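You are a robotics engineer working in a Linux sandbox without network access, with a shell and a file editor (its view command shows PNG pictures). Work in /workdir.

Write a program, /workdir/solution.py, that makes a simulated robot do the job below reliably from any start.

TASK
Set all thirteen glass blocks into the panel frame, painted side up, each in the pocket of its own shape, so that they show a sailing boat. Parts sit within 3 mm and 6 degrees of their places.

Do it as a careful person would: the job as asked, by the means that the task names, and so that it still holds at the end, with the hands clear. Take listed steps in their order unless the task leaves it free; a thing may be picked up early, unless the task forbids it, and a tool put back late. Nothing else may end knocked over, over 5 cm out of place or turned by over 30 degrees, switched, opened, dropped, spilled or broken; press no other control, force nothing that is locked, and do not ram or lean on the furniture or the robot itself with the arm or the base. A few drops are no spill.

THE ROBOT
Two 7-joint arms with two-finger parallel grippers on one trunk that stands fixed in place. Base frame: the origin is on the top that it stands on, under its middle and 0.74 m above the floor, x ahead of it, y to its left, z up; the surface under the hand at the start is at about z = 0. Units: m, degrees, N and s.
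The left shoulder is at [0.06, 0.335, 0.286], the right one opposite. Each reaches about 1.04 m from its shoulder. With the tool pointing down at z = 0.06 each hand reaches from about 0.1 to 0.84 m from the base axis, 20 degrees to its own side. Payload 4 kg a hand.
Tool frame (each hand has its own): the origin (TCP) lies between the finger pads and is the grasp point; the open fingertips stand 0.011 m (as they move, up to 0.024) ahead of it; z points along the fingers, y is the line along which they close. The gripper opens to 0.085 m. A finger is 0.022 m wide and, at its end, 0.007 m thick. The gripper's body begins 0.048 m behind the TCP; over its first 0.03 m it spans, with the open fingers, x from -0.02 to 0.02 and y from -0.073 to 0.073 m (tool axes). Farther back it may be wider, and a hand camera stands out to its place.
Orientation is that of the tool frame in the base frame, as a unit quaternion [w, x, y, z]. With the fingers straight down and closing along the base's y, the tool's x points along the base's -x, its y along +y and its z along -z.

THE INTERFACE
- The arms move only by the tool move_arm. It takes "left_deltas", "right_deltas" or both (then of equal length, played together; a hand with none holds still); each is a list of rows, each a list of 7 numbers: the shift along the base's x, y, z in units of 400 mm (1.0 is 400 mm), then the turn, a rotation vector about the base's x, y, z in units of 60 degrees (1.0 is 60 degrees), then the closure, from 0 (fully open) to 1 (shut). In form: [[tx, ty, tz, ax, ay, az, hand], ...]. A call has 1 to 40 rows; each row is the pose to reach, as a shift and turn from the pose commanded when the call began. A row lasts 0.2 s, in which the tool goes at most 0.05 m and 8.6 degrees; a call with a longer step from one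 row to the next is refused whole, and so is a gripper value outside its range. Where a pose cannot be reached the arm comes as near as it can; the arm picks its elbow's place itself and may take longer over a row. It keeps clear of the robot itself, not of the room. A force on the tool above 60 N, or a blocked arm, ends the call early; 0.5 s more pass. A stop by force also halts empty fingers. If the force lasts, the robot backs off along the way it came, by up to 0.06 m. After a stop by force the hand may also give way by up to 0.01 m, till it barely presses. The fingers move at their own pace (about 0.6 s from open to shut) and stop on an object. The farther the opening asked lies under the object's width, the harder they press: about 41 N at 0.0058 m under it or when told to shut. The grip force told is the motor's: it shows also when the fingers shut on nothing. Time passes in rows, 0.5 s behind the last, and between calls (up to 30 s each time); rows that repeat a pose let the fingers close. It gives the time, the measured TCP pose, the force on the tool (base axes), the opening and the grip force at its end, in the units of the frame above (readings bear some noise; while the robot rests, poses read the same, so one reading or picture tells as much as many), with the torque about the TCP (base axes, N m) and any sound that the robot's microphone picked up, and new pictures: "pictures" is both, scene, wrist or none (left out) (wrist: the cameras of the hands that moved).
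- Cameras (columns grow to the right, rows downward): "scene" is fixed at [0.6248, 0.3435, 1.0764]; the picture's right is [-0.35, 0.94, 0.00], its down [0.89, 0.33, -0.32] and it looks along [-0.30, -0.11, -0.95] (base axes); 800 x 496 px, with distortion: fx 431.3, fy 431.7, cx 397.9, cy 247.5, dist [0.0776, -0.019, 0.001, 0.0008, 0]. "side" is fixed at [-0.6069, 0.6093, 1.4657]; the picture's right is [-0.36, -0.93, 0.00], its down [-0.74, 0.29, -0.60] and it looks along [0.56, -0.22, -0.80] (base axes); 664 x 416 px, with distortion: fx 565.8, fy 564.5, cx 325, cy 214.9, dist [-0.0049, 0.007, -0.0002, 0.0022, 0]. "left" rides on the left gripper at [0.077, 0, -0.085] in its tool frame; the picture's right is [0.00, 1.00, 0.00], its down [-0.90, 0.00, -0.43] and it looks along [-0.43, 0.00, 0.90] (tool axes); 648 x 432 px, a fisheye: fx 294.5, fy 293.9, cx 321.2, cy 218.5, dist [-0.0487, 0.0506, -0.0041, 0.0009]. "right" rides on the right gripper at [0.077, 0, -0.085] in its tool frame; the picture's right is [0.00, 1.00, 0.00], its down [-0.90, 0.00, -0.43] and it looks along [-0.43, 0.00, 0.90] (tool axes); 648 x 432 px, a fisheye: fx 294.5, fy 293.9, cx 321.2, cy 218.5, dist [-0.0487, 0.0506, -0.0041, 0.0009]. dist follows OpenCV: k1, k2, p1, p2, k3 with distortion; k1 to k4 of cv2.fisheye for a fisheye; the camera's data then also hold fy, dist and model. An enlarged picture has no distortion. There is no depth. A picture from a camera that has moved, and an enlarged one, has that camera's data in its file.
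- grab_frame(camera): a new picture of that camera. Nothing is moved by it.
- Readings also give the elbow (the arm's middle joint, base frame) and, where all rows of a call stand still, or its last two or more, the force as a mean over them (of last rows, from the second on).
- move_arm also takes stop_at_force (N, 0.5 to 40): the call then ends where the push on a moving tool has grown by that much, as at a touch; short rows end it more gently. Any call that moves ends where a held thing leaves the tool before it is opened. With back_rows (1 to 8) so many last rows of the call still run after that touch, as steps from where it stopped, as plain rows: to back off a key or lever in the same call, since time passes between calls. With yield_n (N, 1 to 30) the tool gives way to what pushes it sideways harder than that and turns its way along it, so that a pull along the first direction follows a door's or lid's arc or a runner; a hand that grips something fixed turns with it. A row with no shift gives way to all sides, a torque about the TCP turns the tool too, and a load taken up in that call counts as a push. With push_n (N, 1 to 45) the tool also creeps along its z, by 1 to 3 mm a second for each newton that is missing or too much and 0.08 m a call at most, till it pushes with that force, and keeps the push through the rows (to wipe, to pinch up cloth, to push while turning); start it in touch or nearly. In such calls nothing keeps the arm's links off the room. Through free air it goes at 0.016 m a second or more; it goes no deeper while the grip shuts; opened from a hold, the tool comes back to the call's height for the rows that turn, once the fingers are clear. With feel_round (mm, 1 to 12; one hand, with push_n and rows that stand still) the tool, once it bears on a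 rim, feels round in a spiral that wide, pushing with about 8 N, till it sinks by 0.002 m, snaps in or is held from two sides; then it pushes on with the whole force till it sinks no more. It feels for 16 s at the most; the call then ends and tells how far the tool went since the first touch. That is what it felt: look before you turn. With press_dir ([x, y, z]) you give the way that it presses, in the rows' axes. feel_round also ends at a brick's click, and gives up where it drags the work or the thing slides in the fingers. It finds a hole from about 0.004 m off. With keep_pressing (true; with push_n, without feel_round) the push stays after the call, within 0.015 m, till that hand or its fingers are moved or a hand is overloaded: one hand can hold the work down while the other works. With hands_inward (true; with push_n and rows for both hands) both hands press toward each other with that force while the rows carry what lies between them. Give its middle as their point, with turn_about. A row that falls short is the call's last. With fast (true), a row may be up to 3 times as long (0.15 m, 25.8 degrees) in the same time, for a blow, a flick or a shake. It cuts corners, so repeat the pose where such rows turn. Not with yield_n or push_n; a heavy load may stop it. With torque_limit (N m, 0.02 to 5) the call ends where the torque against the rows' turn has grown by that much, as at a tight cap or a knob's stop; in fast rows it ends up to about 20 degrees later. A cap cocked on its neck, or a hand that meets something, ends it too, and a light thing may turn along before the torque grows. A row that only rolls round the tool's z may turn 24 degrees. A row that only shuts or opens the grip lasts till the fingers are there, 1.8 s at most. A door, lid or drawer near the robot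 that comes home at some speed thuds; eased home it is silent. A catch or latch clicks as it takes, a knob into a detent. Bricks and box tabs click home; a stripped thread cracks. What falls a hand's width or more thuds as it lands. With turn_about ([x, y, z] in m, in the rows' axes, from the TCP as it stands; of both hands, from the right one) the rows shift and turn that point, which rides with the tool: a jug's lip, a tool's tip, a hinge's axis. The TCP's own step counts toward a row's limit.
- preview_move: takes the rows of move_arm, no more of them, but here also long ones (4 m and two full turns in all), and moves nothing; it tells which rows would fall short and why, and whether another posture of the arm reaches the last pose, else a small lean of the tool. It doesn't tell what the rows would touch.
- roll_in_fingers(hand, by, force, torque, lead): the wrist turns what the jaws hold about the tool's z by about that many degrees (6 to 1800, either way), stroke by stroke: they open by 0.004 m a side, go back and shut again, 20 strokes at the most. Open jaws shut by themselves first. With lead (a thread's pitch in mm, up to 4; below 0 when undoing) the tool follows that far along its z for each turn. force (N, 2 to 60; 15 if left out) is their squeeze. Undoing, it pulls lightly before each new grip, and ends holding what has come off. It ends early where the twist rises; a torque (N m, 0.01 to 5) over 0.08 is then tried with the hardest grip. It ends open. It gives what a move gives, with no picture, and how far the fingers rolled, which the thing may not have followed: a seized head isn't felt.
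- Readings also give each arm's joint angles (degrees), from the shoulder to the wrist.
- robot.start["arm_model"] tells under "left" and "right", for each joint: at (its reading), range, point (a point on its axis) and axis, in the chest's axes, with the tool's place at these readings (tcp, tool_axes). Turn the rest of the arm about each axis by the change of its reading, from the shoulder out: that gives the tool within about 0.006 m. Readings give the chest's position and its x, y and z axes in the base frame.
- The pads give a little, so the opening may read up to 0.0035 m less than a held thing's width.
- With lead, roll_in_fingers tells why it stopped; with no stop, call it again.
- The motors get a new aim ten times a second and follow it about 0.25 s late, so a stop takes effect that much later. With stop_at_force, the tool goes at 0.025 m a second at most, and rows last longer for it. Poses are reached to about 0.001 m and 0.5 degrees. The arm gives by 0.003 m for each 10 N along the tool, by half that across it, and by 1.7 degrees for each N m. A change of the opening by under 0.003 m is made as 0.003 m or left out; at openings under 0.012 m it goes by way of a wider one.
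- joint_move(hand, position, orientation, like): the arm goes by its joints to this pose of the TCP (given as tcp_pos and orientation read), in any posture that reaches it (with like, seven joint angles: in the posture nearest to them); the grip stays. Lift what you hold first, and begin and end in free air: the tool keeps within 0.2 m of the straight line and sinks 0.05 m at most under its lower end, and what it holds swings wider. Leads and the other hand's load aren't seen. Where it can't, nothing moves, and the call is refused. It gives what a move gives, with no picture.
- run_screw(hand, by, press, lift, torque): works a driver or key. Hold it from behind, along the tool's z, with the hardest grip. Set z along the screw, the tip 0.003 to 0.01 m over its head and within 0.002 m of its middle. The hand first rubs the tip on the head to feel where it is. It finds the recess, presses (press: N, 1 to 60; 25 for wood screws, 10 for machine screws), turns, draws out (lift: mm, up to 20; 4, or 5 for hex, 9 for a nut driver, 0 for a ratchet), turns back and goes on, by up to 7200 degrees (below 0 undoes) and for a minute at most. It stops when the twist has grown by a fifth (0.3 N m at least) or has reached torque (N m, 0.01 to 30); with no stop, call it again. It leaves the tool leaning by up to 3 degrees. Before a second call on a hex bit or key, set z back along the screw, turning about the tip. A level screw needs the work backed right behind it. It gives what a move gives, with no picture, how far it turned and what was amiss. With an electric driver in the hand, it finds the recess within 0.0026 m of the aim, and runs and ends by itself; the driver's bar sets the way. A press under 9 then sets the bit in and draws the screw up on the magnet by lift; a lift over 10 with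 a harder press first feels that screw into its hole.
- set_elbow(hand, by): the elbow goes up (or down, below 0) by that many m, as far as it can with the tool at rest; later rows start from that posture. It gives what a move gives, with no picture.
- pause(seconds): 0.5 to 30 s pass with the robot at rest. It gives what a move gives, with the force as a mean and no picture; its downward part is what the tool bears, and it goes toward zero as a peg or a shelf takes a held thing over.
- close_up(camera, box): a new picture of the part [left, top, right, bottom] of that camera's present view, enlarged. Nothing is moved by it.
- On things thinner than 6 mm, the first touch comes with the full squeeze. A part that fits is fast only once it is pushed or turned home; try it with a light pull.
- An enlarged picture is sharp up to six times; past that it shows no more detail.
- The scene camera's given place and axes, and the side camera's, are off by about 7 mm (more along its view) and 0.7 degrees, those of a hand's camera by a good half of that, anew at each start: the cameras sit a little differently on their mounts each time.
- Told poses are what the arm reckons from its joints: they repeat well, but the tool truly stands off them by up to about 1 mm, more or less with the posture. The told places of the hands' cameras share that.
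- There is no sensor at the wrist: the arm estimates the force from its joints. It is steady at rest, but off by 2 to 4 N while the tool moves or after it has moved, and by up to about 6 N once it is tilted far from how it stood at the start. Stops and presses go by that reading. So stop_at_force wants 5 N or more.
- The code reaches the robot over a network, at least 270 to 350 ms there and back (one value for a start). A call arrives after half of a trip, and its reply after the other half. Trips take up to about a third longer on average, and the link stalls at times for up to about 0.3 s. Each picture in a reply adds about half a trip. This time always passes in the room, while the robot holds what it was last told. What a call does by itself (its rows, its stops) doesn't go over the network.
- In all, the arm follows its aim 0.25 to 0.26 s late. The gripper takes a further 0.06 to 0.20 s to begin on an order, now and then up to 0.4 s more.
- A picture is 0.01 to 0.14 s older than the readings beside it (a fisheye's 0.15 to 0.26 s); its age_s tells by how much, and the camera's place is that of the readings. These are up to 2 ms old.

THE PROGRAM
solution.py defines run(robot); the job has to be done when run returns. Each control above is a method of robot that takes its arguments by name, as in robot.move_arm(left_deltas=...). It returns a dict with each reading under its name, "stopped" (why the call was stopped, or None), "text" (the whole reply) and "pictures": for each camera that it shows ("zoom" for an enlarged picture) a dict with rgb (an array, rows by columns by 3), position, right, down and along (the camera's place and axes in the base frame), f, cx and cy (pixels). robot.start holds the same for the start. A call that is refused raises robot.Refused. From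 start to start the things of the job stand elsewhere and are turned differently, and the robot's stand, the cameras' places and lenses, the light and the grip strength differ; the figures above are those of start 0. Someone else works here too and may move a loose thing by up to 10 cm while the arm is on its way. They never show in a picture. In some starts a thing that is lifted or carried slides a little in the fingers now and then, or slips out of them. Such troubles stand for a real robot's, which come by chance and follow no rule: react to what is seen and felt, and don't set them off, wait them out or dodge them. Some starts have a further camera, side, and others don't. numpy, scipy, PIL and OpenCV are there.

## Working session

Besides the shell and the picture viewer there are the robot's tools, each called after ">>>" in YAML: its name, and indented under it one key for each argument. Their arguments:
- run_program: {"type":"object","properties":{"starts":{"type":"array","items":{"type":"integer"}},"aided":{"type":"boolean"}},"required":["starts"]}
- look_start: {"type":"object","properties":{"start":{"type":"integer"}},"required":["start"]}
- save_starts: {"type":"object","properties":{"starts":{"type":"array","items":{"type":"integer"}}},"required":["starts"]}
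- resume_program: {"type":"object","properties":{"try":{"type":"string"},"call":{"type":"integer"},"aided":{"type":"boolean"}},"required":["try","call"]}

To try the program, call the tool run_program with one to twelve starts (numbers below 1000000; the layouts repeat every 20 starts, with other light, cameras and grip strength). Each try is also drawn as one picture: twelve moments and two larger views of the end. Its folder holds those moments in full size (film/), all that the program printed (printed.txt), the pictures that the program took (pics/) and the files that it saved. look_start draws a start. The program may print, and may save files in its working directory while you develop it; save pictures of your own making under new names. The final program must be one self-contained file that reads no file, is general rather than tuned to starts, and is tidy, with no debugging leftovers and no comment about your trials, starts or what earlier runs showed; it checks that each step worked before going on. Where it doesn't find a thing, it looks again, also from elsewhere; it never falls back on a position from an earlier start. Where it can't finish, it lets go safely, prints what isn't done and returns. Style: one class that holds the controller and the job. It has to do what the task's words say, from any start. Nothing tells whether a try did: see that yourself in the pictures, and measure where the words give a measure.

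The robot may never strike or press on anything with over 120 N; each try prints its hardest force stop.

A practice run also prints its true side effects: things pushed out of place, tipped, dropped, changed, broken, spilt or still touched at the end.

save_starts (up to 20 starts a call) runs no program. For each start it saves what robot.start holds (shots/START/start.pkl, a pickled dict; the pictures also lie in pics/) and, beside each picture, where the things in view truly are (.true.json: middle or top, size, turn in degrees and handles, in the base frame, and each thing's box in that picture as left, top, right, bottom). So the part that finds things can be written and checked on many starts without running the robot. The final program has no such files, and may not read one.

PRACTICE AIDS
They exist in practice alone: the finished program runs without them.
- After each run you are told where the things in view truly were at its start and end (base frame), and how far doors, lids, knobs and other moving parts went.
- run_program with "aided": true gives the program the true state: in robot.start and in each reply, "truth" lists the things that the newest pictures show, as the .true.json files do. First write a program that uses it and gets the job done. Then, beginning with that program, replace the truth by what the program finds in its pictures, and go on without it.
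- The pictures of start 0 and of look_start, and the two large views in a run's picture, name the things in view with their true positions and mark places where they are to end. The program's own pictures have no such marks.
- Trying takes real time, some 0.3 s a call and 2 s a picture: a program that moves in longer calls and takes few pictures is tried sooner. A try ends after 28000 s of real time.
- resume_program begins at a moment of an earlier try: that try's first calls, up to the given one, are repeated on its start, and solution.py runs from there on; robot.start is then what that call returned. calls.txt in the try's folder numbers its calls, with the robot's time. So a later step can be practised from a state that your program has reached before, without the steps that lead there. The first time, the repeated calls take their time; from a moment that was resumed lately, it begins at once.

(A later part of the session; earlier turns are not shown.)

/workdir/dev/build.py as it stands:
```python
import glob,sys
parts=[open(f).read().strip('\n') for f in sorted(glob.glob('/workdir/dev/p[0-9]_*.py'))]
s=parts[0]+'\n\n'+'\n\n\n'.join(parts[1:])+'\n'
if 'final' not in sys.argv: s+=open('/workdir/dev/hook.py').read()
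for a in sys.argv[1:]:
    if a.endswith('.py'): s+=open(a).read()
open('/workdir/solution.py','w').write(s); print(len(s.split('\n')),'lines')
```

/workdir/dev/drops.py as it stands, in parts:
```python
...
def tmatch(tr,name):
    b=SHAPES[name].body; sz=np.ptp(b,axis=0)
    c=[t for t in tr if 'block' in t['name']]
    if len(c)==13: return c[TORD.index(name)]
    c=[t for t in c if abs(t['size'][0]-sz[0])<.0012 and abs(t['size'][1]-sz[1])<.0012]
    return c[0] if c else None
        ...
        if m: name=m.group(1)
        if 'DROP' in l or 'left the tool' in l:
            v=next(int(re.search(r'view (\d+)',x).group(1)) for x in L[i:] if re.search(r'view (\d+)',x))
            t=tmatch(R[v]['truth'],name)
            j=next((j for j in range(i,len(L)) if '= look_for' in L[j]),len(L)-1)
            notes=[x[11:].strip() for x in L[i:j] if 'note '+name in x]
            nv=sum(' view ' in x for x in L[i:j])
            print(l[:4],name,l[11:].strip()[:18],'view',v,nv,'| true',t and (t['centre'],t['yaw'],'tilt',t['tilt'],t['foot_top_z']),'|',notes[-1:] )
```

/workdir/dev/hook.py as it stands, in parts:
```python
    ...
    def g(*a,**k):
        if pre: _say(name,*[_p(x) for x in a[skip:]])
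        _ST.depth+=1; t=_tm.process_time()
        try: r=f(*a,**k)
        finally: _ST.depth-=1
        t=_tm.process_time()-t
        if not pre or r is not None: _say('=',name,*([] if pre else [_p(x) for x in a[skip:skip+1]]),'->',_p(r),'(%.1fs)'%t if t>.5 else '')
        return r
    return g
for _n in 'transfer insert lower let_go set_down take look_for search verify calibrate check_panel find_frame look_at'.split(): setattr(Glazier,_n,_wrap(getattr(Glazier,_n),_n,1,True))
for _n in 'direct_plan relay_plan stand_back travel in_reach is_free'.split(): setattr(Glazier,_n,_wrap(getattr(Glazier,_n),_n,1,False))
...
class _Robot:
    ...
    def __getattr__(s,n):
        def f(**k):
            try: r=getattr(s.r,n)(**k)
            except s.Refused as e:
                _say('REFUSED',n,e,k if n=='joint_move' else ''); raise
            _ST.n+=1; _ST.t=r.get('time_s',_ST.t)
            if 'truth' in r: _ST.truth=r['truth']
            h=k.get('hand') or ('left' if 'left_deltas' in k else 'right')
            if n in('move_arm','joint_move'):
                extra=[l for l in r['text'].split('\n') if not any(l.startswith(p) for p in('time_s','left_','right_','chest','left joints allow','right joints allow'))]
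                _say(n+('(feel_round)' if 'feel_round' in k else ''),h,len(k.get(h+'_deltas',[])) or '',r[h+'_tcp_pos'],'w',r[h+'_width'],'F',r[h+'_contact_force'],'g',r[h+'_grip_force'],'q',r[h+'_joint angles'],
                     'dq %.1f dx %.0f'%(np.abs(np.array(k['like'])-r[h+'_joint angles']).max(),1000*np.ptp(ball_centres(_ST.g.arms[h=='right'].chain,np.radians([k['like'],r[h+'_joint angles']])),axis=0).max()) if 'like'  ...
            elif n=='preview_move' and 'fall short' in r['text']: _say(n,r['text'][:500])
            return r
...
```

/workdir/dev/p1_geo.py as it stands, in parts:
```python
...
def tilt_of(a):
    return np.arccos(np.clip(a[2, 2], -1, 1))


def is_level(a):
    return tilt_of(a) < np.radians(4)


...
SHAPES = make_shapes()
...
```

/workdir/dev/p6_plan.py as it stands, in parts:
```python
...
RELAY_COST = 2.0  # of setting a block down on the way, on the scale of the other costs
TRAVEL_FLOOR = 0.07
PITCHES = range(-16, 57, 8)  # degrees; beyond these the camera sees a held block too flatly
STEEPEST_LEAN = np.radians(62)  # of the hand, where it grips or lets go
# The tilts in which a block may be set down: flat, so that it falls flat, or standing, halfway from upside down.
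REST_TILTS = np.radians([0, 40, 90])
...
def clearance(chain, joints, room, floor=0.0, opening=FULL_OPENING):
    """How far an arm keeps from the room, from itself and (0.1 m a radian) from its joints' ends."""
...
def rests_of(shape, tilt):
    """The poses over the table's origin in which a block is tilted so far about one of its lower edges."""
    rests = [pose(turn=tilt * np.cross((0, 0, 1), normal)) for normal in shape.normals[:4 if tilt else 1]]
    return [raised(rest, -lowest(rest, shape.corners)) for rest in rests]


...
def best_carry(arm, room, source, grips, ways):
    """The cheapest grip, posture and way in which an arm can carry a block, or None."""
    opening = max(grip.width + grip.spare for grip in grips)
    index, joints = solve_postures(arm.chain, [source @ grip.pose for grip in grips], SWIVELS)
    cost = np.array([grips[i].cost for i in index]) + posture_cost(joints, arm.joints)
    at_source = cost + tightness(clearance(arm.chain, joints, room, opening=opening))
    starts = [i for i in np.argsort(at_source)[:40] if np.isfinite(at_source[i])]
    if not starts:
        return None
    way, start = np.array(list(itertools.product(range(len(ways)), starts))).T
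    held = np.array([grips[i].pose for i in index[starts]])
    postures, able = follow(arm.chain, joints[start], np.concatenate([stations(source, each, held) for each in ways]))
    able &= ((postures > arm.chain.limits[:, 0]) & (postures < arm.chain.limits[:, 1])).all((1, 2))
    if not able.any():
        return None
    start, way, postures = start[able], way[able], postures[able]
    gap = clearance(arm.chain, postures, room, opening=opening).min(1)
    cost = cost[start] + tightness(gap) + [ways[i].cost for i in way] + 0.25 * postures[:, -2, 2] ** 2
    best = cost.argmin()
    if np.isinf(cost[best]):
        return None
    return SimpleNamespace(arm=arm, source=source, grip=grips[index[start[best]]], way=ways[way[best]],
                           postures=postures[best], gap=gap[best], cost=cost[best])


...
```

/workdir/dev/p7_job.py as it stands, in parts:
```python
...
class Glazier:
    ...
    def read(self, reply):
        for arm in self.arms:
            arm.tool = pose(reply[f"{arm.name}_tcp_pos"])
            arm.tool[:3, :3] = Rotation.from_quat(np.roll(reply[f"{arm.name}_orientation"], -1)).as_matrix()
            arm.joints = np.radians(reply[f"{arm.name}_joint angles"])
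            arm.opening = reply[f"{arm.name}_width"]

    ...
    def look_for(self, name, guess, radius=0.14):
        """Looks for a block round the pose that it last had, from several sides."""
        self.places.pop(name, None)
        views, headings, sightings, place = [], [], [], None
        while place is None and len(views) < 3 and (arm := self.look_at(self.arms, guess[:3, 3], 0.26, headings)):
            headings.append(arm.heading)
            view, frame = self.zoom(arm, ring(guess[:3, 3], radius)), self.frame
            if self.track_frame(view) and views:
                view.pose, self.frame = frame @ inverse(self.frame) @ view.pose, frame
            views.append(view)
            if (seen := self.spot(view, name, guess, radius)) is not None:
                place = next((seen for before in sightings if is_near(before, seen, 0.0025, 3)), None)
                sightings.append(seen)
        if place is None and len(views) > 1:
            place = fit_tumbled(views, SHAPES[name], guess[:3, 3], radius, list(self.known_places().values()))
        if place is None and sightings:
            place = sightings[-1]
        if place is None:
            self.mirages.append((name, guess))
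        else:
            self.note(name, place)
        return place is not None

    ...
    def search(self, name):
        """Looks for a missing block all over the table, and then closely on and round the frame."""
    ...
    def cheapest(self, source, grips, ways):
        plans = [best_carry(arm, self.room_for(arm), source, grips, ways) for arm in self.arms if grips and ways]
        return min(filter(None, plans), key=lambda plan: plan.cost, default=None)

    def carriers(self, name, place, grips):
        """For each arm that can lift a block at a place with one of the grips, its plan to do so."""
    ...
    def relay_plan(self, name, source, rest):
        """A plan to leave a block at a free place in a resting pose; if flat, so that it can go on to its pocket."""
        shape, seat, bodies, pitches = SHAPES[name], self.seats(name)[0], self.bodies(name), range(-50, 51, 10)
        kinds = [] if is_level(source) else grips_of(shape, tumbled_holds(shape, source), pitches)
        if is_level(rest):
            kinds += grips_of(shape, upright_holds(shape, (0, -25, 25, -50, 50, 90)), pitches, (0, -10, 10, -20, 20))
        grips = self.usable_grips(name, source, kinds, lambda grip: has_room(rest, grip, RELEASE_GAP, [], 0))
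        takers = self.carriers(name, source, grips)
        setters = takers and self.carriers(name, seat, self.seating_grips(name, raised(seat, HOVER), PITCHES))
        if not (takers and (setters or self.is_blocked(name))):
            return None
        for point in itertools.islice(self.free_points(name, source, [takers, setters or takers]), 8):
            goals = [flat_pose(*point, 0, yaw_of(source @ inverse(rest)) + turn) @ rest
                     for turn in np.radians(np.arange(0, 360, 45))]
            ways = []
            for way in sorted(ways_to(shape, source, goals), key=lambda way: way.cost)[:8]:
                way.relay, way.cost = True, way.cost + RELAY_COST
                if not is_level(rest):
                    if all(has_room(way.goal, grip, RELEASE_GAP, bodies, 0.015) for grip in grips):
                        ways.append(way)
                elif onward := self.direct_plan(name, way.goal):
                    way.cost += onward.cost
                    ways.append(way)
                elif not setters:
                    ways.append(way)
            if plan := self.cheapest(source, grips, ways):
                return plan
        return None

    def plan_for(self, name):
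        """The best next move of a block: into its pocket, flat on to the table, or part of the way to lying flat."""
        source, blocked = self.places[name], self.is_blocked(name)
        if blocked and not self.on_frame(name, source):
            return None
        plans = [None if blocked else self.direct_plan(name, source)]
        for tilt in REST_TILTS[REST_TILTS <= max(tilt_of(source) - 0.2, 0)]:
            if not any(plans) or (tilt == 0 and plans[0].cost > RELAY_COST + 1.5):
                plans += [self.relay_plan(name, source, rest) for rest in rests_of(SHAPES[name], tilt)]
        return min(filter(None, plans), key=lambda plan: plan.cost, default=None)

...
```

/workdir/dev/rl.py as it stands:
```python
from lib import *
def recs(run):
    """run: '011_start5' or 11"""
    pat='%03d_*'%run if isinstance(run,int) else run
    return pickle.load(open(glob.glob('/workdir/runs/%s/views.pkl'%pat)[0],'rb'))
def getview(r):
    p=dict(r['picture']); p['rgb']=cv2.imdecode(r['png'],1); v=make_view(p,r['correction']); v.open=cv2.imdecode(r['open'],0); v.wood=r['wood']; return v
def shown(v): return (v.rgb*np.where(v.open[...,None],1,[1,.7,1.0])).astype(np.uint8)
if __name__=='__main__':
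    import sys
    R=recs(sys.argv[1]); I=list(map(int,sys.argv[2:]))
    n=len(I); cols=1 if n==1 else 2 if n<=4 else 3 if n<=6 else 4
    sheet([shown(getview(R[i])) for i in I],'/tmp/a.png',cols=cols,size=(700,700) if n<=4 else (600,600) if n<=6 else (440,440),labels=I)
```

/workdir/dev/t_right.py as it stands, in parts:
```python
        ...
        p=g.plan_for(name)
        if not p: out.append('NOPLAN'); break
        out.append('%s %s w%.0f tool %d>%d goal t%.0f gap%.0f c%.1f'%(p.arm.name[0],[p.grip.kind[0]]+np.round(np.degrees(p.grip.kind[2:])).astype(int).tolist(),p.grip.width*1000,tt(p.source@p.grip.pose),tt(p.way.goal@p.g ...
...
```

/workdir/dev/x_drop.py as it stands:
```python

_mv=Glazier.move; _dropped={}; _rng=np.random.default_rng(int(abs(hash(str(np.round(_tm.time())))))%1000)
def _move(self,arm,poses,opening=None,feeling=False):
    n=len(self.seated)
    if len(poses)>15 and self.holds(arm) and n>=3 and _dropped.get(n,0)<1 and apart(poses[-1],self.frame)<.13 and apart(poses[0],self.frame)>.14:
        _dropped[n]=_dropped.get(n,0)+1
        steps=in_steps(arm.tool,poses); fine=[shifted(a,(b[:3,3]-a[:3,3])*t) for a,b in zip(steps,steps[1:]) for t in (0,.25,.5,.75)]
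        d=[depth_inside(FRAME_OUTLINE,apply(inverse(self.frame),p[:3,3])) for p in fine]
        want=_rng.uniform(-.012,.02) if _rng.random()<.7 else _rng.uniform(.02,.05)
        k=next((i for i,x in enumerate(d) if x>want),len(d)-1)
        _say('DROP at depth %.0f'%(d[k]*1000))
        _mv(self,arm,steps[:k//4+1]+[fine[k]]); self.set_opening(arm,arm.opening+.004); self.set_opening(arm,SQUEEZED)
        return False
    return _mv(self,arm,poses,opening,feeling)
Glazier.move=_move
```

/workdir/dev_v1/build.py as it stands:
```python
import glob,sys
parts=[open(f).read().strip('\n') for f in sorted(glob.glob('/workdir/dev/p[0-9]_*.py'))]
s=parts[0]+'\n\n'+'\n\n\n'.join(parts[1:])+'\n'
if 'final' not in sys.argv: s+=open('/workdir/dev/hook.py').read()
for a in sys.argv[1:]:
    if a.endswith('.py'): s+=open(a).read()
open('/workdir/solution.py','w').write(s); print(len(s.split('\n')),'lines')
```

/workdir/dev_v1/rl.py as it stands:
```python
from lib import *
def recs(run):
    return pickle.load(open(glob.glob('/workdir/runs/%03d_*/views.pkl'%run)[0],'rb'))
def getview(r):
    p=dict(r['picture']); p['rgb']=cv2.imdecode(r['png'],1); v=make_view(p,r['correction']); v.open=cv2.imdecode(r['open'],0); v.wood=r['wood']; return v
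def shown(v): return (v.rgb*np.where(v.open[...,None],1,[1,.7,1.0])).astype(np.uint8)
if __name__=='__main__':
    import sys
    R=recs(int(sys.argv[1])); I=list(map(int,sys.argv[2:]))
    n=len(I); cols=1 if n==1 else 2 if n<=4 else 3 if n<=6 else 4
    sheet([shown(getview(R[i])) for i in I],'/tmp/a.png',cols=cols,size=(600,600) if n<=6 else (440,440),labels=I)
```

```bash
cd /workdir/dev; cat > ed.py <<'EOF'
def sub(path,old,new,count=1):
    s=open(path).read(); assert s.count(old)>=1,(path,old); open(path,'w').write(s.replace(old,new,count))
def cut(path,start,end,new):
    s=open(path).read(); i=s.index(start); j=s.index(end,i) if end else len(s); open(path,'w').write(s[:i]+new+s[j:])
EOF
python3 - <<'EOF'
from ed import *
sub('p6_plan.py','clearance(arm.chain, joints, room, opening=opening))','clearance(arm.chain, joints, room, GRIP_FLOOR, opening))')
sub('p6_plan.py','clearance(arm.chain, postures, room, opening=opening)','clearance(arm.chain, postures, room, GRIP_FLOOR, opening)')
sub('p6_plan.py','TRAVEL_FLOOR = 0.07\n','''# Heights that the arm's balls keep above. At a block, the hand's true corners are checked as well.
TRAVEL_FLOOR, GRIP_FLOOR = 0.07, -0.012
''')
sub('p7_job.py','''        if is_level(rest):
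            kinds +=''','''        if is_level(rest) and tilt_of(source) < STEEPEST_LEAN:
            kinds +=''')
sub('p7_job.py','''            if not any(plans) or (tilt == 0 and plans[0].cost > RELAY_COST + 1.5):''','''            if not any(plan and (plan.cost < RELAY_COST + 1.5 or tilt == REST_TILTS[-1]) for plan in plans):''')
EOF
cat /tmp/plan.txt | tail -3; (timeout 550 python3 t_plan.py 0 1 2 3 4 5 6 7 8 9 > /tmp/plan.txt 2>&1 &); timeout 550 python3 t_right.py 0 0 1 2 3 4 5 6 7 8 9; sleep 20; cat /tmp/plan.txt
```

```text
7 4s jm 50 teal:l[0, 8, 0] g33 | blue:l[0, -8, 0] g29 | yellow:r[0, 24, 0] g33 | aqua:r[0, 8, 0] g12 w
8 2s jm 50 teal:r[0, 16, 0] g35 | right sky:l[0, 8, 0] g37 | pale blue:l[0, 8, 0] g42 | green:l[0, -16, 0] g26 w
9 3s jm 51 navy:r[0, 16, 0] g37 | teal:l[0, 16, 0] g33 | blue:r[0, 16, 0] g19 | pale blue:r[0, 8, 0] g42 | red:l[0, 0, 0] g18
0 red face 3 framegap 43 2s l [0, 0, 0] w33 tool 23>54 goal t40 gap26 c3.0 | l [0, 0, 0] w33 tool 0>0 goal t0 gap40 c0.4
0 blue face 4 framegap 50 2s l [0, 50, 0] w29 tool 50>40 goal t90 gap18 c6.1 | r [0, 0, 0] w29 tool 0>50 goal t40 gap49 c2.6 | r [0, 0, 0] w29 tool 0>0 goal t0 gap44 c0.3
1 yellow face 3 framegap 12 2s l [0, 0, 0] w39 tool 0>50 goal t40 gap33 c2.6 | l [0, 0, 0] w39 tool 0>0 goal t0 gap53 c0.4
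1 left sky face 3 framegap 10 1s l [1, -20, 0] w22 tool 20>53 goal t40 gap11 c8.6 | r [0, 16, 0] w45 tool 16>16 goal t0 gap35 c1.4
2 aqua face 2 framegap 32 2s l [0, 0, 0] w22 tool 0>50 goal t40 gap21 c3.5 | l [0, 0, 0] w33 tool 0>0 goal t0 gap36 c0.4
2 left sky face 1 framegap 8 1s r [1, 40, 0] w22 tool 40>56 goal t40 gap20 c5.5 | r [0, 0, 0] w45 tool 0>0 goal t0 gap50 c0.3
3 navy face 0 framegap 5 1s l [0, 20, 0] w22 tool 20>53 goal t40 gap19 c4.9 | r [0, -16, 0] w29 tool 16>16 goal t0 gap27 c1.9
3 yellow face 1 framegap 41 2s r [0, 0, 0] w39 tool 0>50 goal t40 gap46 c2.8 | r [0, 0, 0] w39 tool 0>0 goal t0 gap42 c0.6
4 green face 0 framegap 40 0s NOPLAN
4 cream face 0 framegap 49 1s r [0, -30, 0] w22 tool 30>56 goal t40 gap21 c5.5 | r [0, 0, 0] w39 tool 0>0 goal t0 gap53 c0.6
5 right sky face 4 framegap 46 3s l [0, 40, 0] w45 tool 40>50 goal t90 gap25 c4.8 | l [0, 0, 0] w45 tool 0>50 goal t40 gap25 c2.9 | l [0, 0, 0] w45 tool 0>0 goal t0 gap50 c0.3
5 teal face 3 framegap 61 2s r [1, -10, 0] w22 tool 10>51 goal t40 gap38 c3.6 | l [0, -8, 0] w29 tool 8>8 goal t0 gap30 c1.2
6 white face 4 framegap 26 2s r [0, 40, 0] w45 tool 40>53 goal t90 gap14 c6.9 | r [1, 10, 0] w22 tool 10>51 goal t40 gap19 c4.0 | l [0, 0, 0] w45 tool 0>0 goal t0 gap50 c0.5
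6 cream face 2 framegap 57 1s r [0, 10, 0] w22 tool 10>51 goal t40 gap25 c3.7 | r [0, 0, 0] w39 tool 0>0 goal t0 gap53 c0.5
7 blue face 3 framegap 55 2s l [1, 0, 0] w22 tool 0>50 goal t40 gap33 c2.6 | l [0, 0, 0] w29 tool 0>0 goal t0 gap40 c0.6
7 teal face 3 framegap 42 2s r [1, 10, 0] w22 tool 10>51 goal t40 gap31 c3.1 | r [0, 0, 0] w29 tool 0>0 goal t0 gap52 c0.3
8 blue face 2 framegap 47 2s r [0, 20, 0] w22 tool 20>53 goal t40 gap17 c5.7 | l [0, 0, 0] w29 tool 0>0 goal t0 gap52 c0.3
8 teal face 0 framegap 10 2s r [0, 0, 0] w22 tool 0>50 goal t40 gap19 c4.2 | l [0, 0, 0] w29 tool 0>0 goal t0 gap52 c0.6
9 yellow face 4 framegap 38 2s NOPLAN
9 aqua face 2 framegap 70 1s l [0, 50, 0] w22 tool 50>52 goal t40 gap19 c5.7 | l [0, 0, 0] w33 tool 0>0 goal t0 gap36 c0.5
0 2s jm 41 teal:l[0, 0, 0] g18
1 4s jm 59 teal:l[0, 0, 0] g25 w | orange:r[0, 24, 0] g21 | RELAY aqua:l[0, 30, 0] g23
2 3s jm 58 RELAY teal:r[5, -20, 0] g17 | white:l[0, 16, 0] g31
3 5s jm 45 RELAY teal:r[3, 30, 0] g30 | left sky:r[0, 8, 0] g31
4 2s jm 47 green:l[0, 24, 0] g28
5 13s jm 67 RELAY navy:r[0, 0, 0] g43 | navy:l[0, 48, 0] g14 | teal:l[0, -8, 0] g30 | blue:l[0, 8, 0] g37 | white:l[0, 8, 0] g44 | orange:r[0, 8, 0] g23 | aqua:r[0, 16, 0] g16 | green:l[0, -8, 0] g31
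6 8s jm 59 teal:l[0, 0, 0] g19 | RELAY blue:l[4, 40, 0] g34 | left sky:r[0, -8, 0] g12
7 5s jm 50 teal:l[0, 8, 0] g33 | blue:l[0, -8, 0] g29 | yellow:r[0, 24, 0] g33 | aqua:r[0, 8, 0] g12 w
8 2s jm 50 teal:r[0, 16, 0] g35 | right sky:l[0, 8, 0] g41 | pale blue:l[0, 8, 0] g45 | green:l[0, -16, 0] g26 w
9 3s jm 51 navy:r[0, 16, 0] g39 | teal:l[0, 16, 0] g33 | blue:r[0, 16, 0] g19 | pale blue:r[0, 8, 0] g45 | red:l[0, 0, 0] g18
```

```bash
cd /workdir/dev; python3 - <<'EOF'
from ed import *
cut('p6_plan.py','# The tilts in which','SWIVELS','''# The tilts in which a block may be set down, best first: flat, so that it falls flat, standing, upside down.
REST_TILTS = np.radians([0, 40, 90, 180])
''')
sub('p6_plan.py','shape.normals[:4 if tilt else 1]','shape.normals[:4 if 0 < tilt < np.pi else 1]')
cut('p7_job.py','        for tilt in REST_TILTS[','        return min(filter(None, plans), key=lambda plan: plan.cost, default=None)\n\n    # ------------------------------------------------------------------------- handling','''        for tilt in REST_TILTS[REST_TILTS < tilt_of(source) + 0.4]:
            if not any(plan and (plan.cost < RELAY_COST + 1.5 or tilt > 1) for plan in plans):
                plans += [self.relay_plan(name, source, rest) for rest in rests_of(SHAPES[name], tilt)]
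''')
sub('t_right.py',"out.append('NOPLAN')","out.append('NOPLAN %s'%g.places[name][:3,3])")
EOF
(timeout 550 python3 t_right.py 1 10 11 12 13 14 15 16 17 18 19 > /tmp/plan.txt 2>&1 &); timeout 550 python3 t_right.py 0 0 1 2 3 4 5 6 7 8 9 | grep -E "NO|t180|t90"; sleep 20; cat /tmp/plan.txt
```

```text
0 blue face 4 framegap 50 3s l [0, 50, 0] w29 tool 50>40 goal t90 gap18 c6.1 | r [0, 0, 0] w29 tool 0>50 goal t40 gap49 c2.6 | r [0, 0, 0] w29 tool 0>0 goal t0 gap44 c0.3
4 green face 0 framegap 40 1s NOPLAN [0.683 0.112 0.016]
5 right sky face 4 framegap 46 4s l [0, 40, 0] w45 tool 40>50 goal t90 gap25 c4.8 | l [0, 0, 0] w45 tool 0>50 goal t40 gap25 c2.9 | l [0, 0, 0] w45 tool 0>0 goal t0 gap50 c0.3
6 white face 4 framegap 26 3s r [0, 40, 0] w45 tool 40>53 goal t90 gap14 c6.9 | r [1, 10, 0] w22 tool 10>51 goal t40 gap19 c4.0 | l [0, 0, 0] w45 tool 0>0 goal t0 gap50 c0.5
9 yellow face 4 framegap 38 13s r [0, 50, 0] w39 tool 50>50 goal t180 gap26 c5.0 | r [0, 30, 0] w39 tool 30>60 goal t90 gap14 c6.4 | l [0, 0, 0] w39 tool 0>50 goal t40 gap42 c2.6 | l [0, 0, 0] w39 tool 0>0 goal t0 gap37 c0.4
10 right sky face 2 framegap 51 1s l [0, 30, 0] w22 tool 30>56 goal t40 gap22 c4.6 | r [0, 0, 0] w45 tool 0>0 goal t0 gap38 c0.6
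10 left sky face 1 framegap 23 5s l [0, 10, 0] w45 tool 23>44 goal t40 gap32 c3.5 | l [0, 0, 0] w45 tool 0>0 goal t0 gap50 c0.3
11 cream face 2 framegap 67 2s l [0, -10, 0] w22 tool 10>51 goal t40 gap25 c3.9 | l [0, 0, 0] w39 tool 0>0 goal t0 gap53 c0.5
11 aqua face 1 framegap 6 2s l [1, 0, 0] w22 tool 0>50 goal t40 gap21 c3.5 | r [0, 0, 0] w33 tool 0>0 goal t0 gap54 c0.7
12 right sky face 1 framegap 61 2s r [0, 10, 0] w45 tool 10>40 goal t40 gap41 c2.8 | r [0, 0, 0] w45 tool 0>0 goal t0 gap50 c0.3
12 left sky face 2 framegap 34 1s r [0, -40, 0] w22 tool 40>61 goal t40 gap10 c10.1 | l [0, 0, 0] w45 tool 0>0 goal t0 gap50 c0.2
13 orange face 3 framegap 40 3s l [0, 0, 0] w45 tool 0>50 goal t40 gap40 c2.6 | l [0, 0, 0] w45 tool 0>0 goal t0 gap47 c0.4
13 yellow face 2 framegap 45 2s l [0, 40, 0] w22 tool 40>61 goal t40 gap14 c7.2 | r [0, 0, 0] w39 tool 0>0 goal t0 gap53 c0.6
14 aqua face 4 framegap 13 6s r [0, 10, 0] w33 tool 10>10 goal t180 gap44 c2.8 | l [0, -30, 0] w33 tool 30>60 goal t90 gap30 c5.3 | l [0, 10, 0] w33 tool 10>40 goal t40 gap17 c4.6 | l [0, 0, 0] w33 tool 0>0 goal t0 gap38 c0.4
14 yellow face 3 framegap 3 34s l [1, 20, 0] w22 tool 20>53 goal t40 gap28 c3.6 | l [0, 0, 0] w39 tool 0>0 goal t0 gap37 c0.4
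15 right sky face 0 framegap 22 1s l [0, 0, 0] w22 tool 0>50 goal t40 gap29 c2.7 | l [0, 0, 0] w45 tool 0>0 goal t0 gap50 c0.4
15 pale blue face 2 framegap 39 1s l [0, 20, 0] w22 tool 20>53 goal t40 gap23 c4.4 | l [0, 0, 0] w39 tool 0>0 goal t0 gap44 c0.4
16 green face 4 framegap 17 4s r [0, -30, 0] w33 tool 30>60 goal t90 gap33 c5.2 | r [0, 0, 0] w33 tool 0>50 goal t40 gap54 c2.6 | l [0, 0, 0] w33 tool 0>0 goal t0 gap54 c0.5
```

```bash
cd /workdir/dev; python3 build.py x_drop.py
```

```text
1841 lines
```

>>> run_program:
  starts: [40,42,48,49]
  aided: true

```text
start 40: the program ran to its end; ended at 1475 s after 626 calls; force stops 0; side effects: none; picture: runs/015_start40/film.png
truly, at the start (base frame, m): panel frame middle [0.417, 0.171, 0.008], turned -134.0 degrees; blue glass block middle [0.477, -0.067, 0.011], turned 86.0 degrees; teal glass block middle [0.352, 0.38, 0.011], turned 7.0 degrees; blue glass block middle [0.268, 0.073, 0.011], turned 65.0 degrees; teal glass block middle [0.546, 0.482, 0.011], turned -129.0 degrees; red glass block middle [0.67, 0.065, 0.011], turned -114.0 degrees; green glass block middle [0.146, 0.202, 0.011], turned 149.0 degrees; blue glass block middle [0.553, 0.035, 0.011], turned -4.0 degrees; white glass block middle [0.35, -0.163, 0.011], turned -129.0 degrees; orange glass block middle [0.508, 0.59, 0.011], turned -12.0 degrees; blue glass block middle [0.373, -0.021, 0.011], turned 70.0 degrees; blue glass block middle [0.161, -0.008, 0.011], turned 154.0 degrees; cream glass block middle [0.743, 0.275, 0.011], turned -58.0 degrees; yellow glass block middle [0.562, 0.35, 0.011], turned 105.0 degrees
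truly, at the end (base frame, m): panel frame middle [0.417, 0.171, 0.008], turned -134.0 degrees; blue glass block middle [0.409, 0.275, 0.018], turned -133.0 degrees; teal glass block middle [0.363, 0.227, 0.018], turned -134.0 degrees; blue glass block middle [0.314, 0.177, 0.018], turned -134.0 degrees; teal glass block middle [0.446, 0.25, 0.018], turned -134.0 degrees; red glass block middle [0.395, 0.197, 0.018], turned -134.0 degrees; green glass block middle [0.343, 0.144, 0.018], turned -134.0 degrees; blue glass block middle [0.483, 0.213, 0.018], turned -134.0 degrees; white glass block middle [0.451, 0.179, 0.018], turned -134.0 degrees; orange glass block middle [0.408, 0.136, 0.018], turned -134.0 degrees; blue glass block middle [0.377, 0.105, 0.018], turned -134.0 degrees; blue glass block middle [0.516, 0.168, 0.018], turned -135.0 degrees; cream glass block middle [0.481, 0.131, 0.018], turned -135.0 degrees; yellow glass block middle [0.429, 0.08, 0.018], turned 46.0 degrees
The left sky block slipped out of the fingers.
The white block slipped out of the fingers.
The orange block slipped out of the fingers.
The orange block slipped out of the fingers.
The right sky block slipped out of the fingers.
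The cream block slipped out of the fingers.
The aqua block slipped out of the fingers.
The red block slipped out of the fingers.
The cream block slipped out of the fingers.
The red block slipped out of the fingers.
The red block slipped out of the fingers.
All thirteen blocks sit in their pockets.
calls 626 views 163 robot time 1475 real 1284 cpu 180

start 42: the program ran to its end; ended at 1934 s after 744 calls; force stops 0; side effects: none; picture: runs/015_start42/film.png
truly, at the start (base frame, m): panel frame middle [0.32, -0.015, 0.008], turned -89.0 degrees; blue glass block middle [0.463, -0.191, 0.011], turned -67.0 degrees; teal glass block middle [0.025, 0.243, 0.011], turned -8.0 degrees; blue glass block middle [0.357, -0.251, 0.011], turned 2.0 degrees; teal glass block middle [0.393, 0.25, 0.011], turned 82.0 degrees; red glass block middle [0.572, 0.069, 0.011], turned 83.0 degrees; green glass block middle [0.536, -0.33, 0.011], turned -78.0 degrees; blue glass block middle [0.275, 0.305, 0.011], turned -18.0 degrees; white glass block middle [0.181, -0.266, 0.011], turned -112.0 degrees; orange glass block middle [0.216, 0.187, 0.011], turned -52.0 degrees; blue glass block middle [0.16, -0.144, 0.011], turned -117.0 degrees; blue glass block middle [0.485, -0.071, 0.011], turned -159.0 degrees; cream glass block middle [0.117, 0.085, 0.011], turned 93.0 degrees; yellow glass block middle [0.497, 0.261, 0.011], turned 142.0 degrees
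truly, at the end (base frame, m): panel frame middle [0.32, -0.015, 0.008], turned -89.0 degrees; blue glass block middle [0.24, 0.052, 0.018], turned -89.0 degrees; teal glass block middle [0.242, -0.013, 0.018], turned -89.0 degrees; blue glass block middle [0.244, -0.083, 0.018], turned -89.0 degrees; teal glass block middle [0.285, 0.06, 0.018], turned -89.0 degrees; red glass block middle [0.287, -0.013, 0.018], turned -89.0 degrees; green glass block middle [0.288, -0.087, 0.018], turned -89.0 degrees; blue glass block middle [0.337, 0.061, 0.018], turned -89.0 degrees; white glass block middle [0.338, 0.015, 0.018], turned -89.0 degrees; orange glass block middle [0.339, -0.046, 0.018], turned -89.0 degrees; blue glass block middle [0.341, -0.089, 0.018], turned -89.0 degrees; blue glass block middle [0.392, 0.054, 0.018], turned -89.0 degrees; cream glass block middle [0.393, 0.003, 0.018], turned -89.0 degrees; yellow glass block middle [0.395, -0.071, 0.018], turned 91.0 degrees
The left sky block slipped out of the fingers.
The white block slipped out of the fingers.
The right sky block slipped out of the fingers.
The pale blue block slipped out of the fingers.
The yellow block slipped out of the fingers.
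The aqua block slipped out of the fingers.
The red block slipped out of the fingers.
The green block slipped out of the fingers.
The white block slipped out of the fingers.
All thirteen blocks sit in their pockets.
calls 744 views 227 robot time 1934 real 1828 cpu 302

start 48: the program ran to its end; ended at 1665 s after 627 calls; force stops 0; side effects: none; picture: runs/015_start48/film.png
truly, at the start (base frame, m): panel frame middle [0.323, -0.126, 0.008], turned -91.0 degrees; blue glass block middle [0.59, -0.084, 0.011], turned 72.0 degrees; teal glass block middle [0.171, 0.098, 0.011], turned -49.0 degrees; blue glass block middle [0.249, -0.302, 0.011], turned -81.0 degrees; teal glass block middle [0.17, -0.048, 0.011], turned -109.0 degrees; red glass block middle [0.396, 0.081, 0.011], turned 152.0 degrees; green glass block middle [0.118, -0.219, 0.011], turned 139.0 degrees; blue glass block middle [0.529, -0.205, 0.011], turned -115.0 degrees; white glass block middle [0.484, -0.323, 0.011], turned 113.0 degrees; orange glass block middle [0.323, 0.184, 0.011], turned -159.0 degrees; blue glass block middle [0.251, -0.393, 0.011], turned 74.0 degrees; blue glass block middle [0.34, -0.33, 0.011], turned -4.0 degrees; cream glass block middle [0.222, 0.226, 0.011], turned 25.0 degrees; yellow glass block middle [0.461, 0.193, 0.011], turned 20.0 degrees
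truly, at the end (base frame, m): panel frame middle [0.323, -0.126, 0.008], turned -91.0 degrees; blue glass block middle [0.246, -0.057, 0.018], turned -91.0 degrees; teal glass block middle [0.245, -0.123, 0.018], turned -91.0 degrees; blue glass block middle [0.244, -0.193, 0.018], turned -91.0 degrees; teal glass block middle [0.289, -0.051, 0.018], turned -91.0 degrees; red glass block middle [0.289, -0.124, 0.018], turned -91.0 degrees; green glass block middle [0.156, -0.183, 0.011], turned -21.0 degrees; blue glass block middle [0.342, -0.051, 0.018], turned -91.0 degrees; white glass block middle [0.341, -0.098, 0.018], turned -91.0 degrees; orange glass block middle [0.341, -0.158, 0.018], turned -91.0 degrees; blue glass block middle [0.34, -0.202, 0.018], turned -91.0 degrees; blue glass block middle [0.396, -0.061, 0.018], turned -91.0 degrees; cream glass block middle [0.396, -0.111, 0.018], turned -91.0 degrees; yellow glass block middle [0.394, -0.184, 0.018], turned 89.0 degrees
The left sky block slipped out of the fingers.
The white block slipped out of the fingers.
The orange block slipped out of the fingers.
The right sky block slipped out of the fingers.
The pale blue block slipped out of the fingers.
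The cream block slipped out of the fingers.
The yellow block slipped out of the fingers.
The aqua block slipped out of the fingers.
The red block slipped out of the fingers.
The green block slipped out of the fingers.
Not done: these blocks are not in their pockets: green.
calls 618 views 133 robot time 1665 real 1490 cpu 239

start 49: the program ran to its end; ended at 1276 s after 485 calls; force stops 0; side effects: none; picture: runs/015_start49/film.png
truly, at the start (base frame, m): panel frame middle [0.375, 0.29, 0.008], turned -135.0 degrees; blue glass block middle [0.184, 0.188, 0.011], turned -64.0 degrees; teal glass block middle [0.604, 0.463, 0.011], turned 70.0 degrees; blue glass block middle [0.274, 0.423, 0.011], turned -154.0 degrees; teal glass block middle [0.615, 0.15, 0.011], turned -52.0 degrees; red glass block middle [0.648, 0.21, 0.011], turned 124.0 degrees; green glass block middle [0.206, 0.091, 0.011], turned 147.0 degrees; blue glass block middle [0.525, 0.397, 0.011], turned 36.0 degrees; white glass block middle [0.366, -0.073, 0.011], turned 13.0 degrees; orange glass block middle [0.604, 0.312, 0.011], turned -90.0 degrees; blue glass block middle [0.527, 0.091, 0.011], turned -39.0 degrees; blue glass block middle [0.291, 0.138, 0.011], turned -16.0 degrees; cream glass block middle [0.517, 0.199, 0.011], turned 95.0 degrees; yellow glass block middle [0.473, 0.524, 0.011], turned 176.0 degrees
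truly, at the end (base frame, m): panel frame middle [0.375, 0.29, 0.008], turned -135.0 degrees; blue glass block middle [0.368, 0.394, 0.018], turned -134.0 degrees; teal glass block middle [0.322, 0.346, 0.018], turned -135.0 degrees; blue glass block middle [0.273, 0.298, 0.018], turned -135.0 degrees; teal glass block middle [0.403, 0.367, 0.018], turned -135.0 degrees; red glass block middle [0.354, 0.316, 0.018], turned -135.0 degrees; green glass block middle [0.3, 0.264, 0.018], turned -135.0 degrees; blue glass block middle [0.442, 0.33, 0.018], turned -135.0 degrees; white glass block middle [0.408, 0.297, 0.018], turned -135.0 degrees; orange glass block middle [0.364, 0.255, 0.018], turned -135.0 degrees; blue glass block middle [0.334, 0.224, 0.018], turned -136.0 degrees; blue glass block middle [0.473, 0.285, 0.018], turned -135.0 degrees; cream glass block middle [0.437, 0.249, 0.018], turned -135.0 degrees; yellow glass block middle [0.387, 0.198, 0.018], turned -135.0 degrees
The left sky block slipped out of the fingers.
The white block slipped out of the fingers.
The orange block slipped out of the fingers.
The right sky block slipped out of the fingers.
The pale blue block slipped out of the fingers.
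The cream block slipped out of the fingers.
The yellow block slipped out of the fingers.
The aqua block slipped out of the fingers.
The red block slipped out of the fingers.
The green block slipped out of the fingers.
All thirteen blocks sit in their pockets.
calls 485 views 113 robot time 1276 real 1027 cpu 166
```

```bash
cd /workdir/dev; cat > story.py <<'EOF'
import sys,glob,re
f=glob.glob('/workdir/runs/%s/trace.txt'%sys.argv[1])[0]; lo=int(sys.argv[2]) if len(sys.argv)>2 else 0; hi=int(sys.argv[3]) if len(sys.argv)>3 else 9999
from drops import *
R=recs(sys.argv[1]); v=0; name=None; out=[]
for l in open(f):
    l=l.rstrip(); t=l[11:].strip()
    try: n=int(l[:4])
    except: continue
    m=re.match(r'view (\d+)',t)
    if m: v=int(m.group(1))
    if not lo<=n<=hi: continue
    m=re.match(r'transfer (.*) plan\((\w+) kind=(.*?) gcost.*gap=(\S+) cost=(\S+).*goal=<(\S+) (\S+) (\S+) y\S+ t(\S+)>',t)
    if m: name=m.group(1); print('\n%d T %s %s%s g%s c%s'%(n,name,m.group(2)[0],m.group(3).replace('.0','').replace(' ',''),m.group(4)[2:],m.group(5)),'' if abs(float(m.group(8))-29)<.8 and float(m.group(9))<1 else 'RELAY t'+m.group(9),end=' '); continue
    if t.startswith('DROP'): print('DROP',end=' ')
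    elif 'left the tool' in t: print('SLIP',end=' ')
    elif 'STOP' in t: print('STOP(%s)'%t.split('STOP')[1][:28],end=' ')
    elif 'feel_round' in t: print('FEEL',end=' ')
    elif t.startswith('look_for'): name=re.match(r'look_for (.*?) <',t).group(1); print('look(%s)'%name,end=' ')
    elif t.startswith(('search ','check_panel')): print('\n',t,end=' ')
    elif re.match(r'= (fit_tumbled|refit_tumbled|fit_held|take|lower|insert|is_free|in_reach|travel|stand_back|look_for|find_frame|search|relay_plan).*-> (None|False)',t): print('!'+t.split()[1]+('@%d'%v if 'fit' in t.split()[1] else ''),end=' ')
    elif t.startswith('= fit_tumbled'): print('tumbled@%d'%v,end=' ')
    elif t.startswith('note '+str(name)):
        m=re.search(r'<(\S+) (\S+) (\S+) y(\S+) t(\S+)>',t); tr=tmatch(R[v]['truth'],name) if R[v]['truth'] else None
        z,ti=float(m.group(3)),float(m.group(5))
        if 'SEATED' in t: print('SEATED',end=' ')
        elif abs(z-22)<2 and ti<3: print('flat',end=' ')
        else: print('z%.0f/t%.0f'%(z,ti),end=' ')
        if tr and (abs(tr['tilt']-ti)>3.5 or ti<3 and abs(tr['foot_top_z'][1]*1000-z)>2.5): print('[TRUE t%d top%.0f]'%(tr['tilt'],tr['foot_top_z'][1]*1000),end=' ')
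print()
EOF
python3 story.py 015_start48; python3 story.py 015_start42
```

```text
15 T navy l[0,180,0,0] g035 c0.56  flat SEATED 
32 T teal r[0,180,16,0] g036 c1.15  flat SEATED 
49 T blue l[0,180,0,0] g052 c0.25  flat SEATED 
65 T left sky r[0,180,0,0] g050 c0.31  flat DROP look(left sky) tumbled@22 z37/t1 
86 T left sky r[0,0,0,0] g053 c0.06  z37/t1 SEATED 
99 T white r[0,0,0,0] g040 c0.44  flat DROP look(white) tumbled@29 z27/t19 
116 T white r[0,180,0,0] g034 c0.43  z27/t19 SEATED 
130 T orange r[0,0,0,0] g031 c0.41  flat DROP look(orange) tumbled@36 z50/t2 
148 T orange r[0,180,0,0] g030 c0.25  z51/t2 SEATED 
161 T right sky l[0,0,8,0] g039 c0.95  flat DROP look(right sky) tumbled@43 z-1/t179 !relay_plan !relay_plan !relay_plan !relay_plan !relay_plan !relay_plan !relay_plan !relay_plan 
181 T right sky r[0,180,-50,0] g018 c8.34 RELAY t90.0 !refit_tumbled@44 look(right sky) tumbled@47 z-1/t179 !relay_plan !relay_plan !relay_plan !relay_plan !relay_plan !relay_plan !relay_plan 
198 T right sky l[0,180,50,0] g025 c5.29 RELAY t90.0 z-1/t179 z18/t90 !relay_plan !relay_plan !relay_plan !relay_plan 
212 T right sky l[1,180,0,0] g017 c4.18 RELAY t40.0 z18/t90 z29/t40 [TRUE t0 top22] 
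226 T right sky l[0,0,0,0] g029 c3.25 RELAY t0.0 z29/t40 [TRUE t0 top22] !take !refit_tumbled@53 look(right sky) flat 
243 T right sky l[0,180,0,0] g045 c0.30  flat SEATED 
258 T pale blue l[0,180,8,0] g037 c0.92  flat DROP look(pale blue) tumbled@62 z50/t1 
275 T pale blue l[0,180,0,0] g060 c0.36  z51/t1 SEATED 
288 T cream r[0,180,0,0] g052 c0.72  flat DROP look(cream) flat 
307 T cream r[4,0,0,0] g050 c5.18 RELAY t0.0 flat STOP( stopped in row 4 (right han) flat 
318 T cream r[0,0,0,0] g052 c0.36  flat SEATED 
331 T yellow r[0,180,0,0] g042 c0.51  flat DROP look(yellow) tumbled@77 z18/t90 !relay_plan !relay_plan !relay_plan !relay_plan 
349 T yellow l[0,0,20,0] g022 c4.65 RELAY t40.0 z18/t90 z29/t40 [TRUE t180 top22] 
365 T yellow r[0,180,24,0] g025 c2.86  !refit_tumbled@80 look(yellow) tumbled@83 z-1/t180 !relay_plan !relay_plan !relay_plan !relay_plan !relay_plan !relay_plan !relay_plan !relay_plan 
381 T yellow r[0,0,-50,0] g018 c8.30 RELAY t90.0 z-1/t180 z42/t90 !relay_plan !relay_plan !relay_plan !relay_plan 
396 T yellow r[0,0,0,0] g048 c2.65 RELAY t40.0 z42/t90 !refit_tumbled@87 look(yellow) flat 
416 T yellow r[0,0,0,0] g041 c0.25  flat SEATED 
429 T aqua l[0,180,0,0] g031 c0.63  flat DROP look(aqua) tumbled@96 z-1/t178 !relay_plan !relay_plan !relay_plan !relay_plan !relay_plan !relay_plan !relay_plan !relay_plan 
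449 T aqua r[0,0,50,0] g009 c10.73 RELAY t90.0 z-1/t178 z18/t90 !relay_plan !relay_plan !relay_plan 
465 T aqua r[1,0,0,0] g021 c3.32 RELAY t40.0 z18/t90 !refit_tumbled@100 look(aqua) flat 
485 T aqua r[0,180,0,0] g042 c0.27  flat SEATED 
498 T red l[0,0,0,0] g054 c0.67  flat DROP look(red) tumbled@109 z19/t87 !relay_plan !relay_plan 
518 T red l[0,0,0,0] g021 c3.87 RELAY t40.0 z19/t87 !refit_tumbled@111 look(red) tumbled@114 z-0/t176 [TRUE t180 top22] !relay_plan !relay_plan !relay_plan !relay_plan !relay_plan !relay_plan !relay_plan !relay_plan 
539 T red r[0,180,40,0] g023 c5.32 RELAY t90.0 z-0/t176 [TRUE t180 top22] z39/t90 !relay_plan !relay_plan 
554 T red r[0,180,0,0] g051 c2.48 RELAY t40.0 z39/t90 !refit_tumbled@118 look(red) flat 
573 T red l[0,180,0,0] g054 c0.46  flat SEATED 
589 T green l[0,180,-16,0] g025 c2.41  flat DROP look(green) tumbled@127 z-0/t176 [TRUE t180 top22] !relay_plan !relay_plan !relay_plan !relay_plan !relay_plan !relay_plan !relay_plan !relay_plan 
608 T green l[0,180,-30,0] g008 c11.07 RELAY t90.0 !travel !relay_plan !relay_plan !relay_plan !relay_plan !relay_plan !relay_plan !relay_plan !relay_plan 
610 T green l[0,180,-30,0] g008 c11.54 RELAY t90.0 !travel !relay_plan !relay_plan !relay_plan !relay_plan !relay_plan !relay_plan !relay_plan !relay_plan 
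610 T green l[0,180,-30,0] g008 c12.14 RELAY t90.0 !travel !relay_plan !relay_plan !relay_plan !relay_plan !relay_plan !relay_plan !relay_plan !relay_plan 
610 T green l[0,180,-30,0] g008 c12.74 RELAY t90.0 !travel !relay_plan !relay_plan !relay_plan !relay_plan !relay_plan !relay_plan !relay_plan !relay_plan 
610 T green l[0,180,-30,0] g008 c13.34 RELAY t90.0 !travel !relay_plan !relay_plan !relay_plan !relay_plan !relay_plan !relay_plan !relay_plan !relay_plan 
610 T green l[0,180,-30,0] g008 c13.94 RELAY t90.0 !travel !relay_plan !relay_plan !relay_plan !relay_plan !relay_plan !relay_plan !relay_plan !relay_plan 
610 T green l[0,180,-30,0] g008 c14.54 RELAY t90.0 !travel !relay_plan !relay_plan !relay_plan !relay_plan !relay_plan !relay_plan !relay_plan !relay_plan 
610 T green l[0,180,-30,0] g008 c15.14 RELAY t90.0 !travel !relay_plan !relay_plan !relay_plan !relay_plan !relay_plan !relay_plan !relay_plan !relay_plan 
610 T green l[0,180,-30,0] g008 c15.74 RELAY t90.0 !travel 
 check_panel 

17 T navy r[0,180,0,0] g047 c0.13  flat SEATED 
30 T teal r[3,0,50,0] g015 c11.39 RELAY t0.0 flat flat 
43 T teal r[0,0,-8,0] g012 c4.09  flat SEATED 
61 T blue l[0,180,0,0] g052 c0.42  flat SEATED 
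77 T left sky r[0,0,0,0] g050 c0.35  flat DROP look(left sky) tumbled@24 z17/t91 !relay_plan !relay_plan !relay_plan 
97 T left sky r[0,180,10,0] g018 c4.23 RELAY t40.0 z17/t91 !refit_tumbled@26 look(left sky) flat 
116 T left sky l[0,0,0,0] g046 c0.09  flat SEATED 
129 T white l[0,180,16,0] g030 c1.10  flat DROP look(white) !fit_tumbled@35 !look_for 
147 T orange r[0,180,0,0] g050 c0.45  flat SEATED 
164 T right sky l[0,0,0,0] g050 c0.28  flat DROP look(right sky) tumbled@42 z33/t13 
184 T right sky l[0,180,0,0] g057 c0.05  z33/t13 SEATED 
197 T pale blue l[0,180,0,0] g053 c0.39  flat DROP look(pale blue) !fit_tumbled@49 !look_for 
214 T cream r[0,0,0,0] g031 c0.82  flat SEATED 
232 T yellow l[0,180,0,0] g038 c0.45  flat DROP look(yellow) tumbled@56 z18/t90 !relay_plan !relay_plan !relay_plan 
252 T yellow l[0,180,0,0] g025 c3.48 RELAY t40.0 z18/t90 STOP( stopped in row 3 (left hand) !refit_tumbled@58 look(yellow) flat 
270 T yellow l[0,0,0,0] g053 c0.35  flat SEATED 
283 T aqua r[0,180,0,0] g054 c0.78  flat DROP look(aqua) tumbled@67 SEATED 
305 T red r[0,180,0,0] g046 c0.66  flat DROP SLIP look(red) flat 
321 T red r[0,0,0,0] g039 c0.77  flat SEATED 
336 T green r[0,180,0,0] g029 c0.55  flat DROP look(green) tumbled@77 z34/t10 
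354 T green l[1,0,10,0] g057 c4.96 RELAY t0.0 z34/t10 STOP( stopped in row 4 (left hand) flat 
368 T green l[0,0,0,0] g054 c0.34  flat SEATED 
 search white look(white) !fit_tumbled@119 !look_for look(white) !fit_tumbled@122 !look_for look(white) !fit_tumbled@125 !look_for look(white) !fit_tumbled@128 !look_for look(white) !fit_tumbled@131 !look_for !search 
 search pale blue look(pale blue) SEATED 
 search white look(white) !fit_tumbled@204 !look_for look(white) !fit_tumbled@207 !look_for look(white) tumbled@210 z21/t89 !relay_plan !relay_plan !relay_plan !relay_plan 
679 T white l[0,180,0,0] g050 c2.54 RELAY t40.0 z21/t89 !refit_tumbled@212 look(white) flat 
700 T white l[0,0,0,0] g032 c0.58  flat DROP look(white) tumbled@218 z35/t41 
719 T white l[0,180,24,0] g021 c3.01  z35/t41 SEATED 
 check_panel 
```

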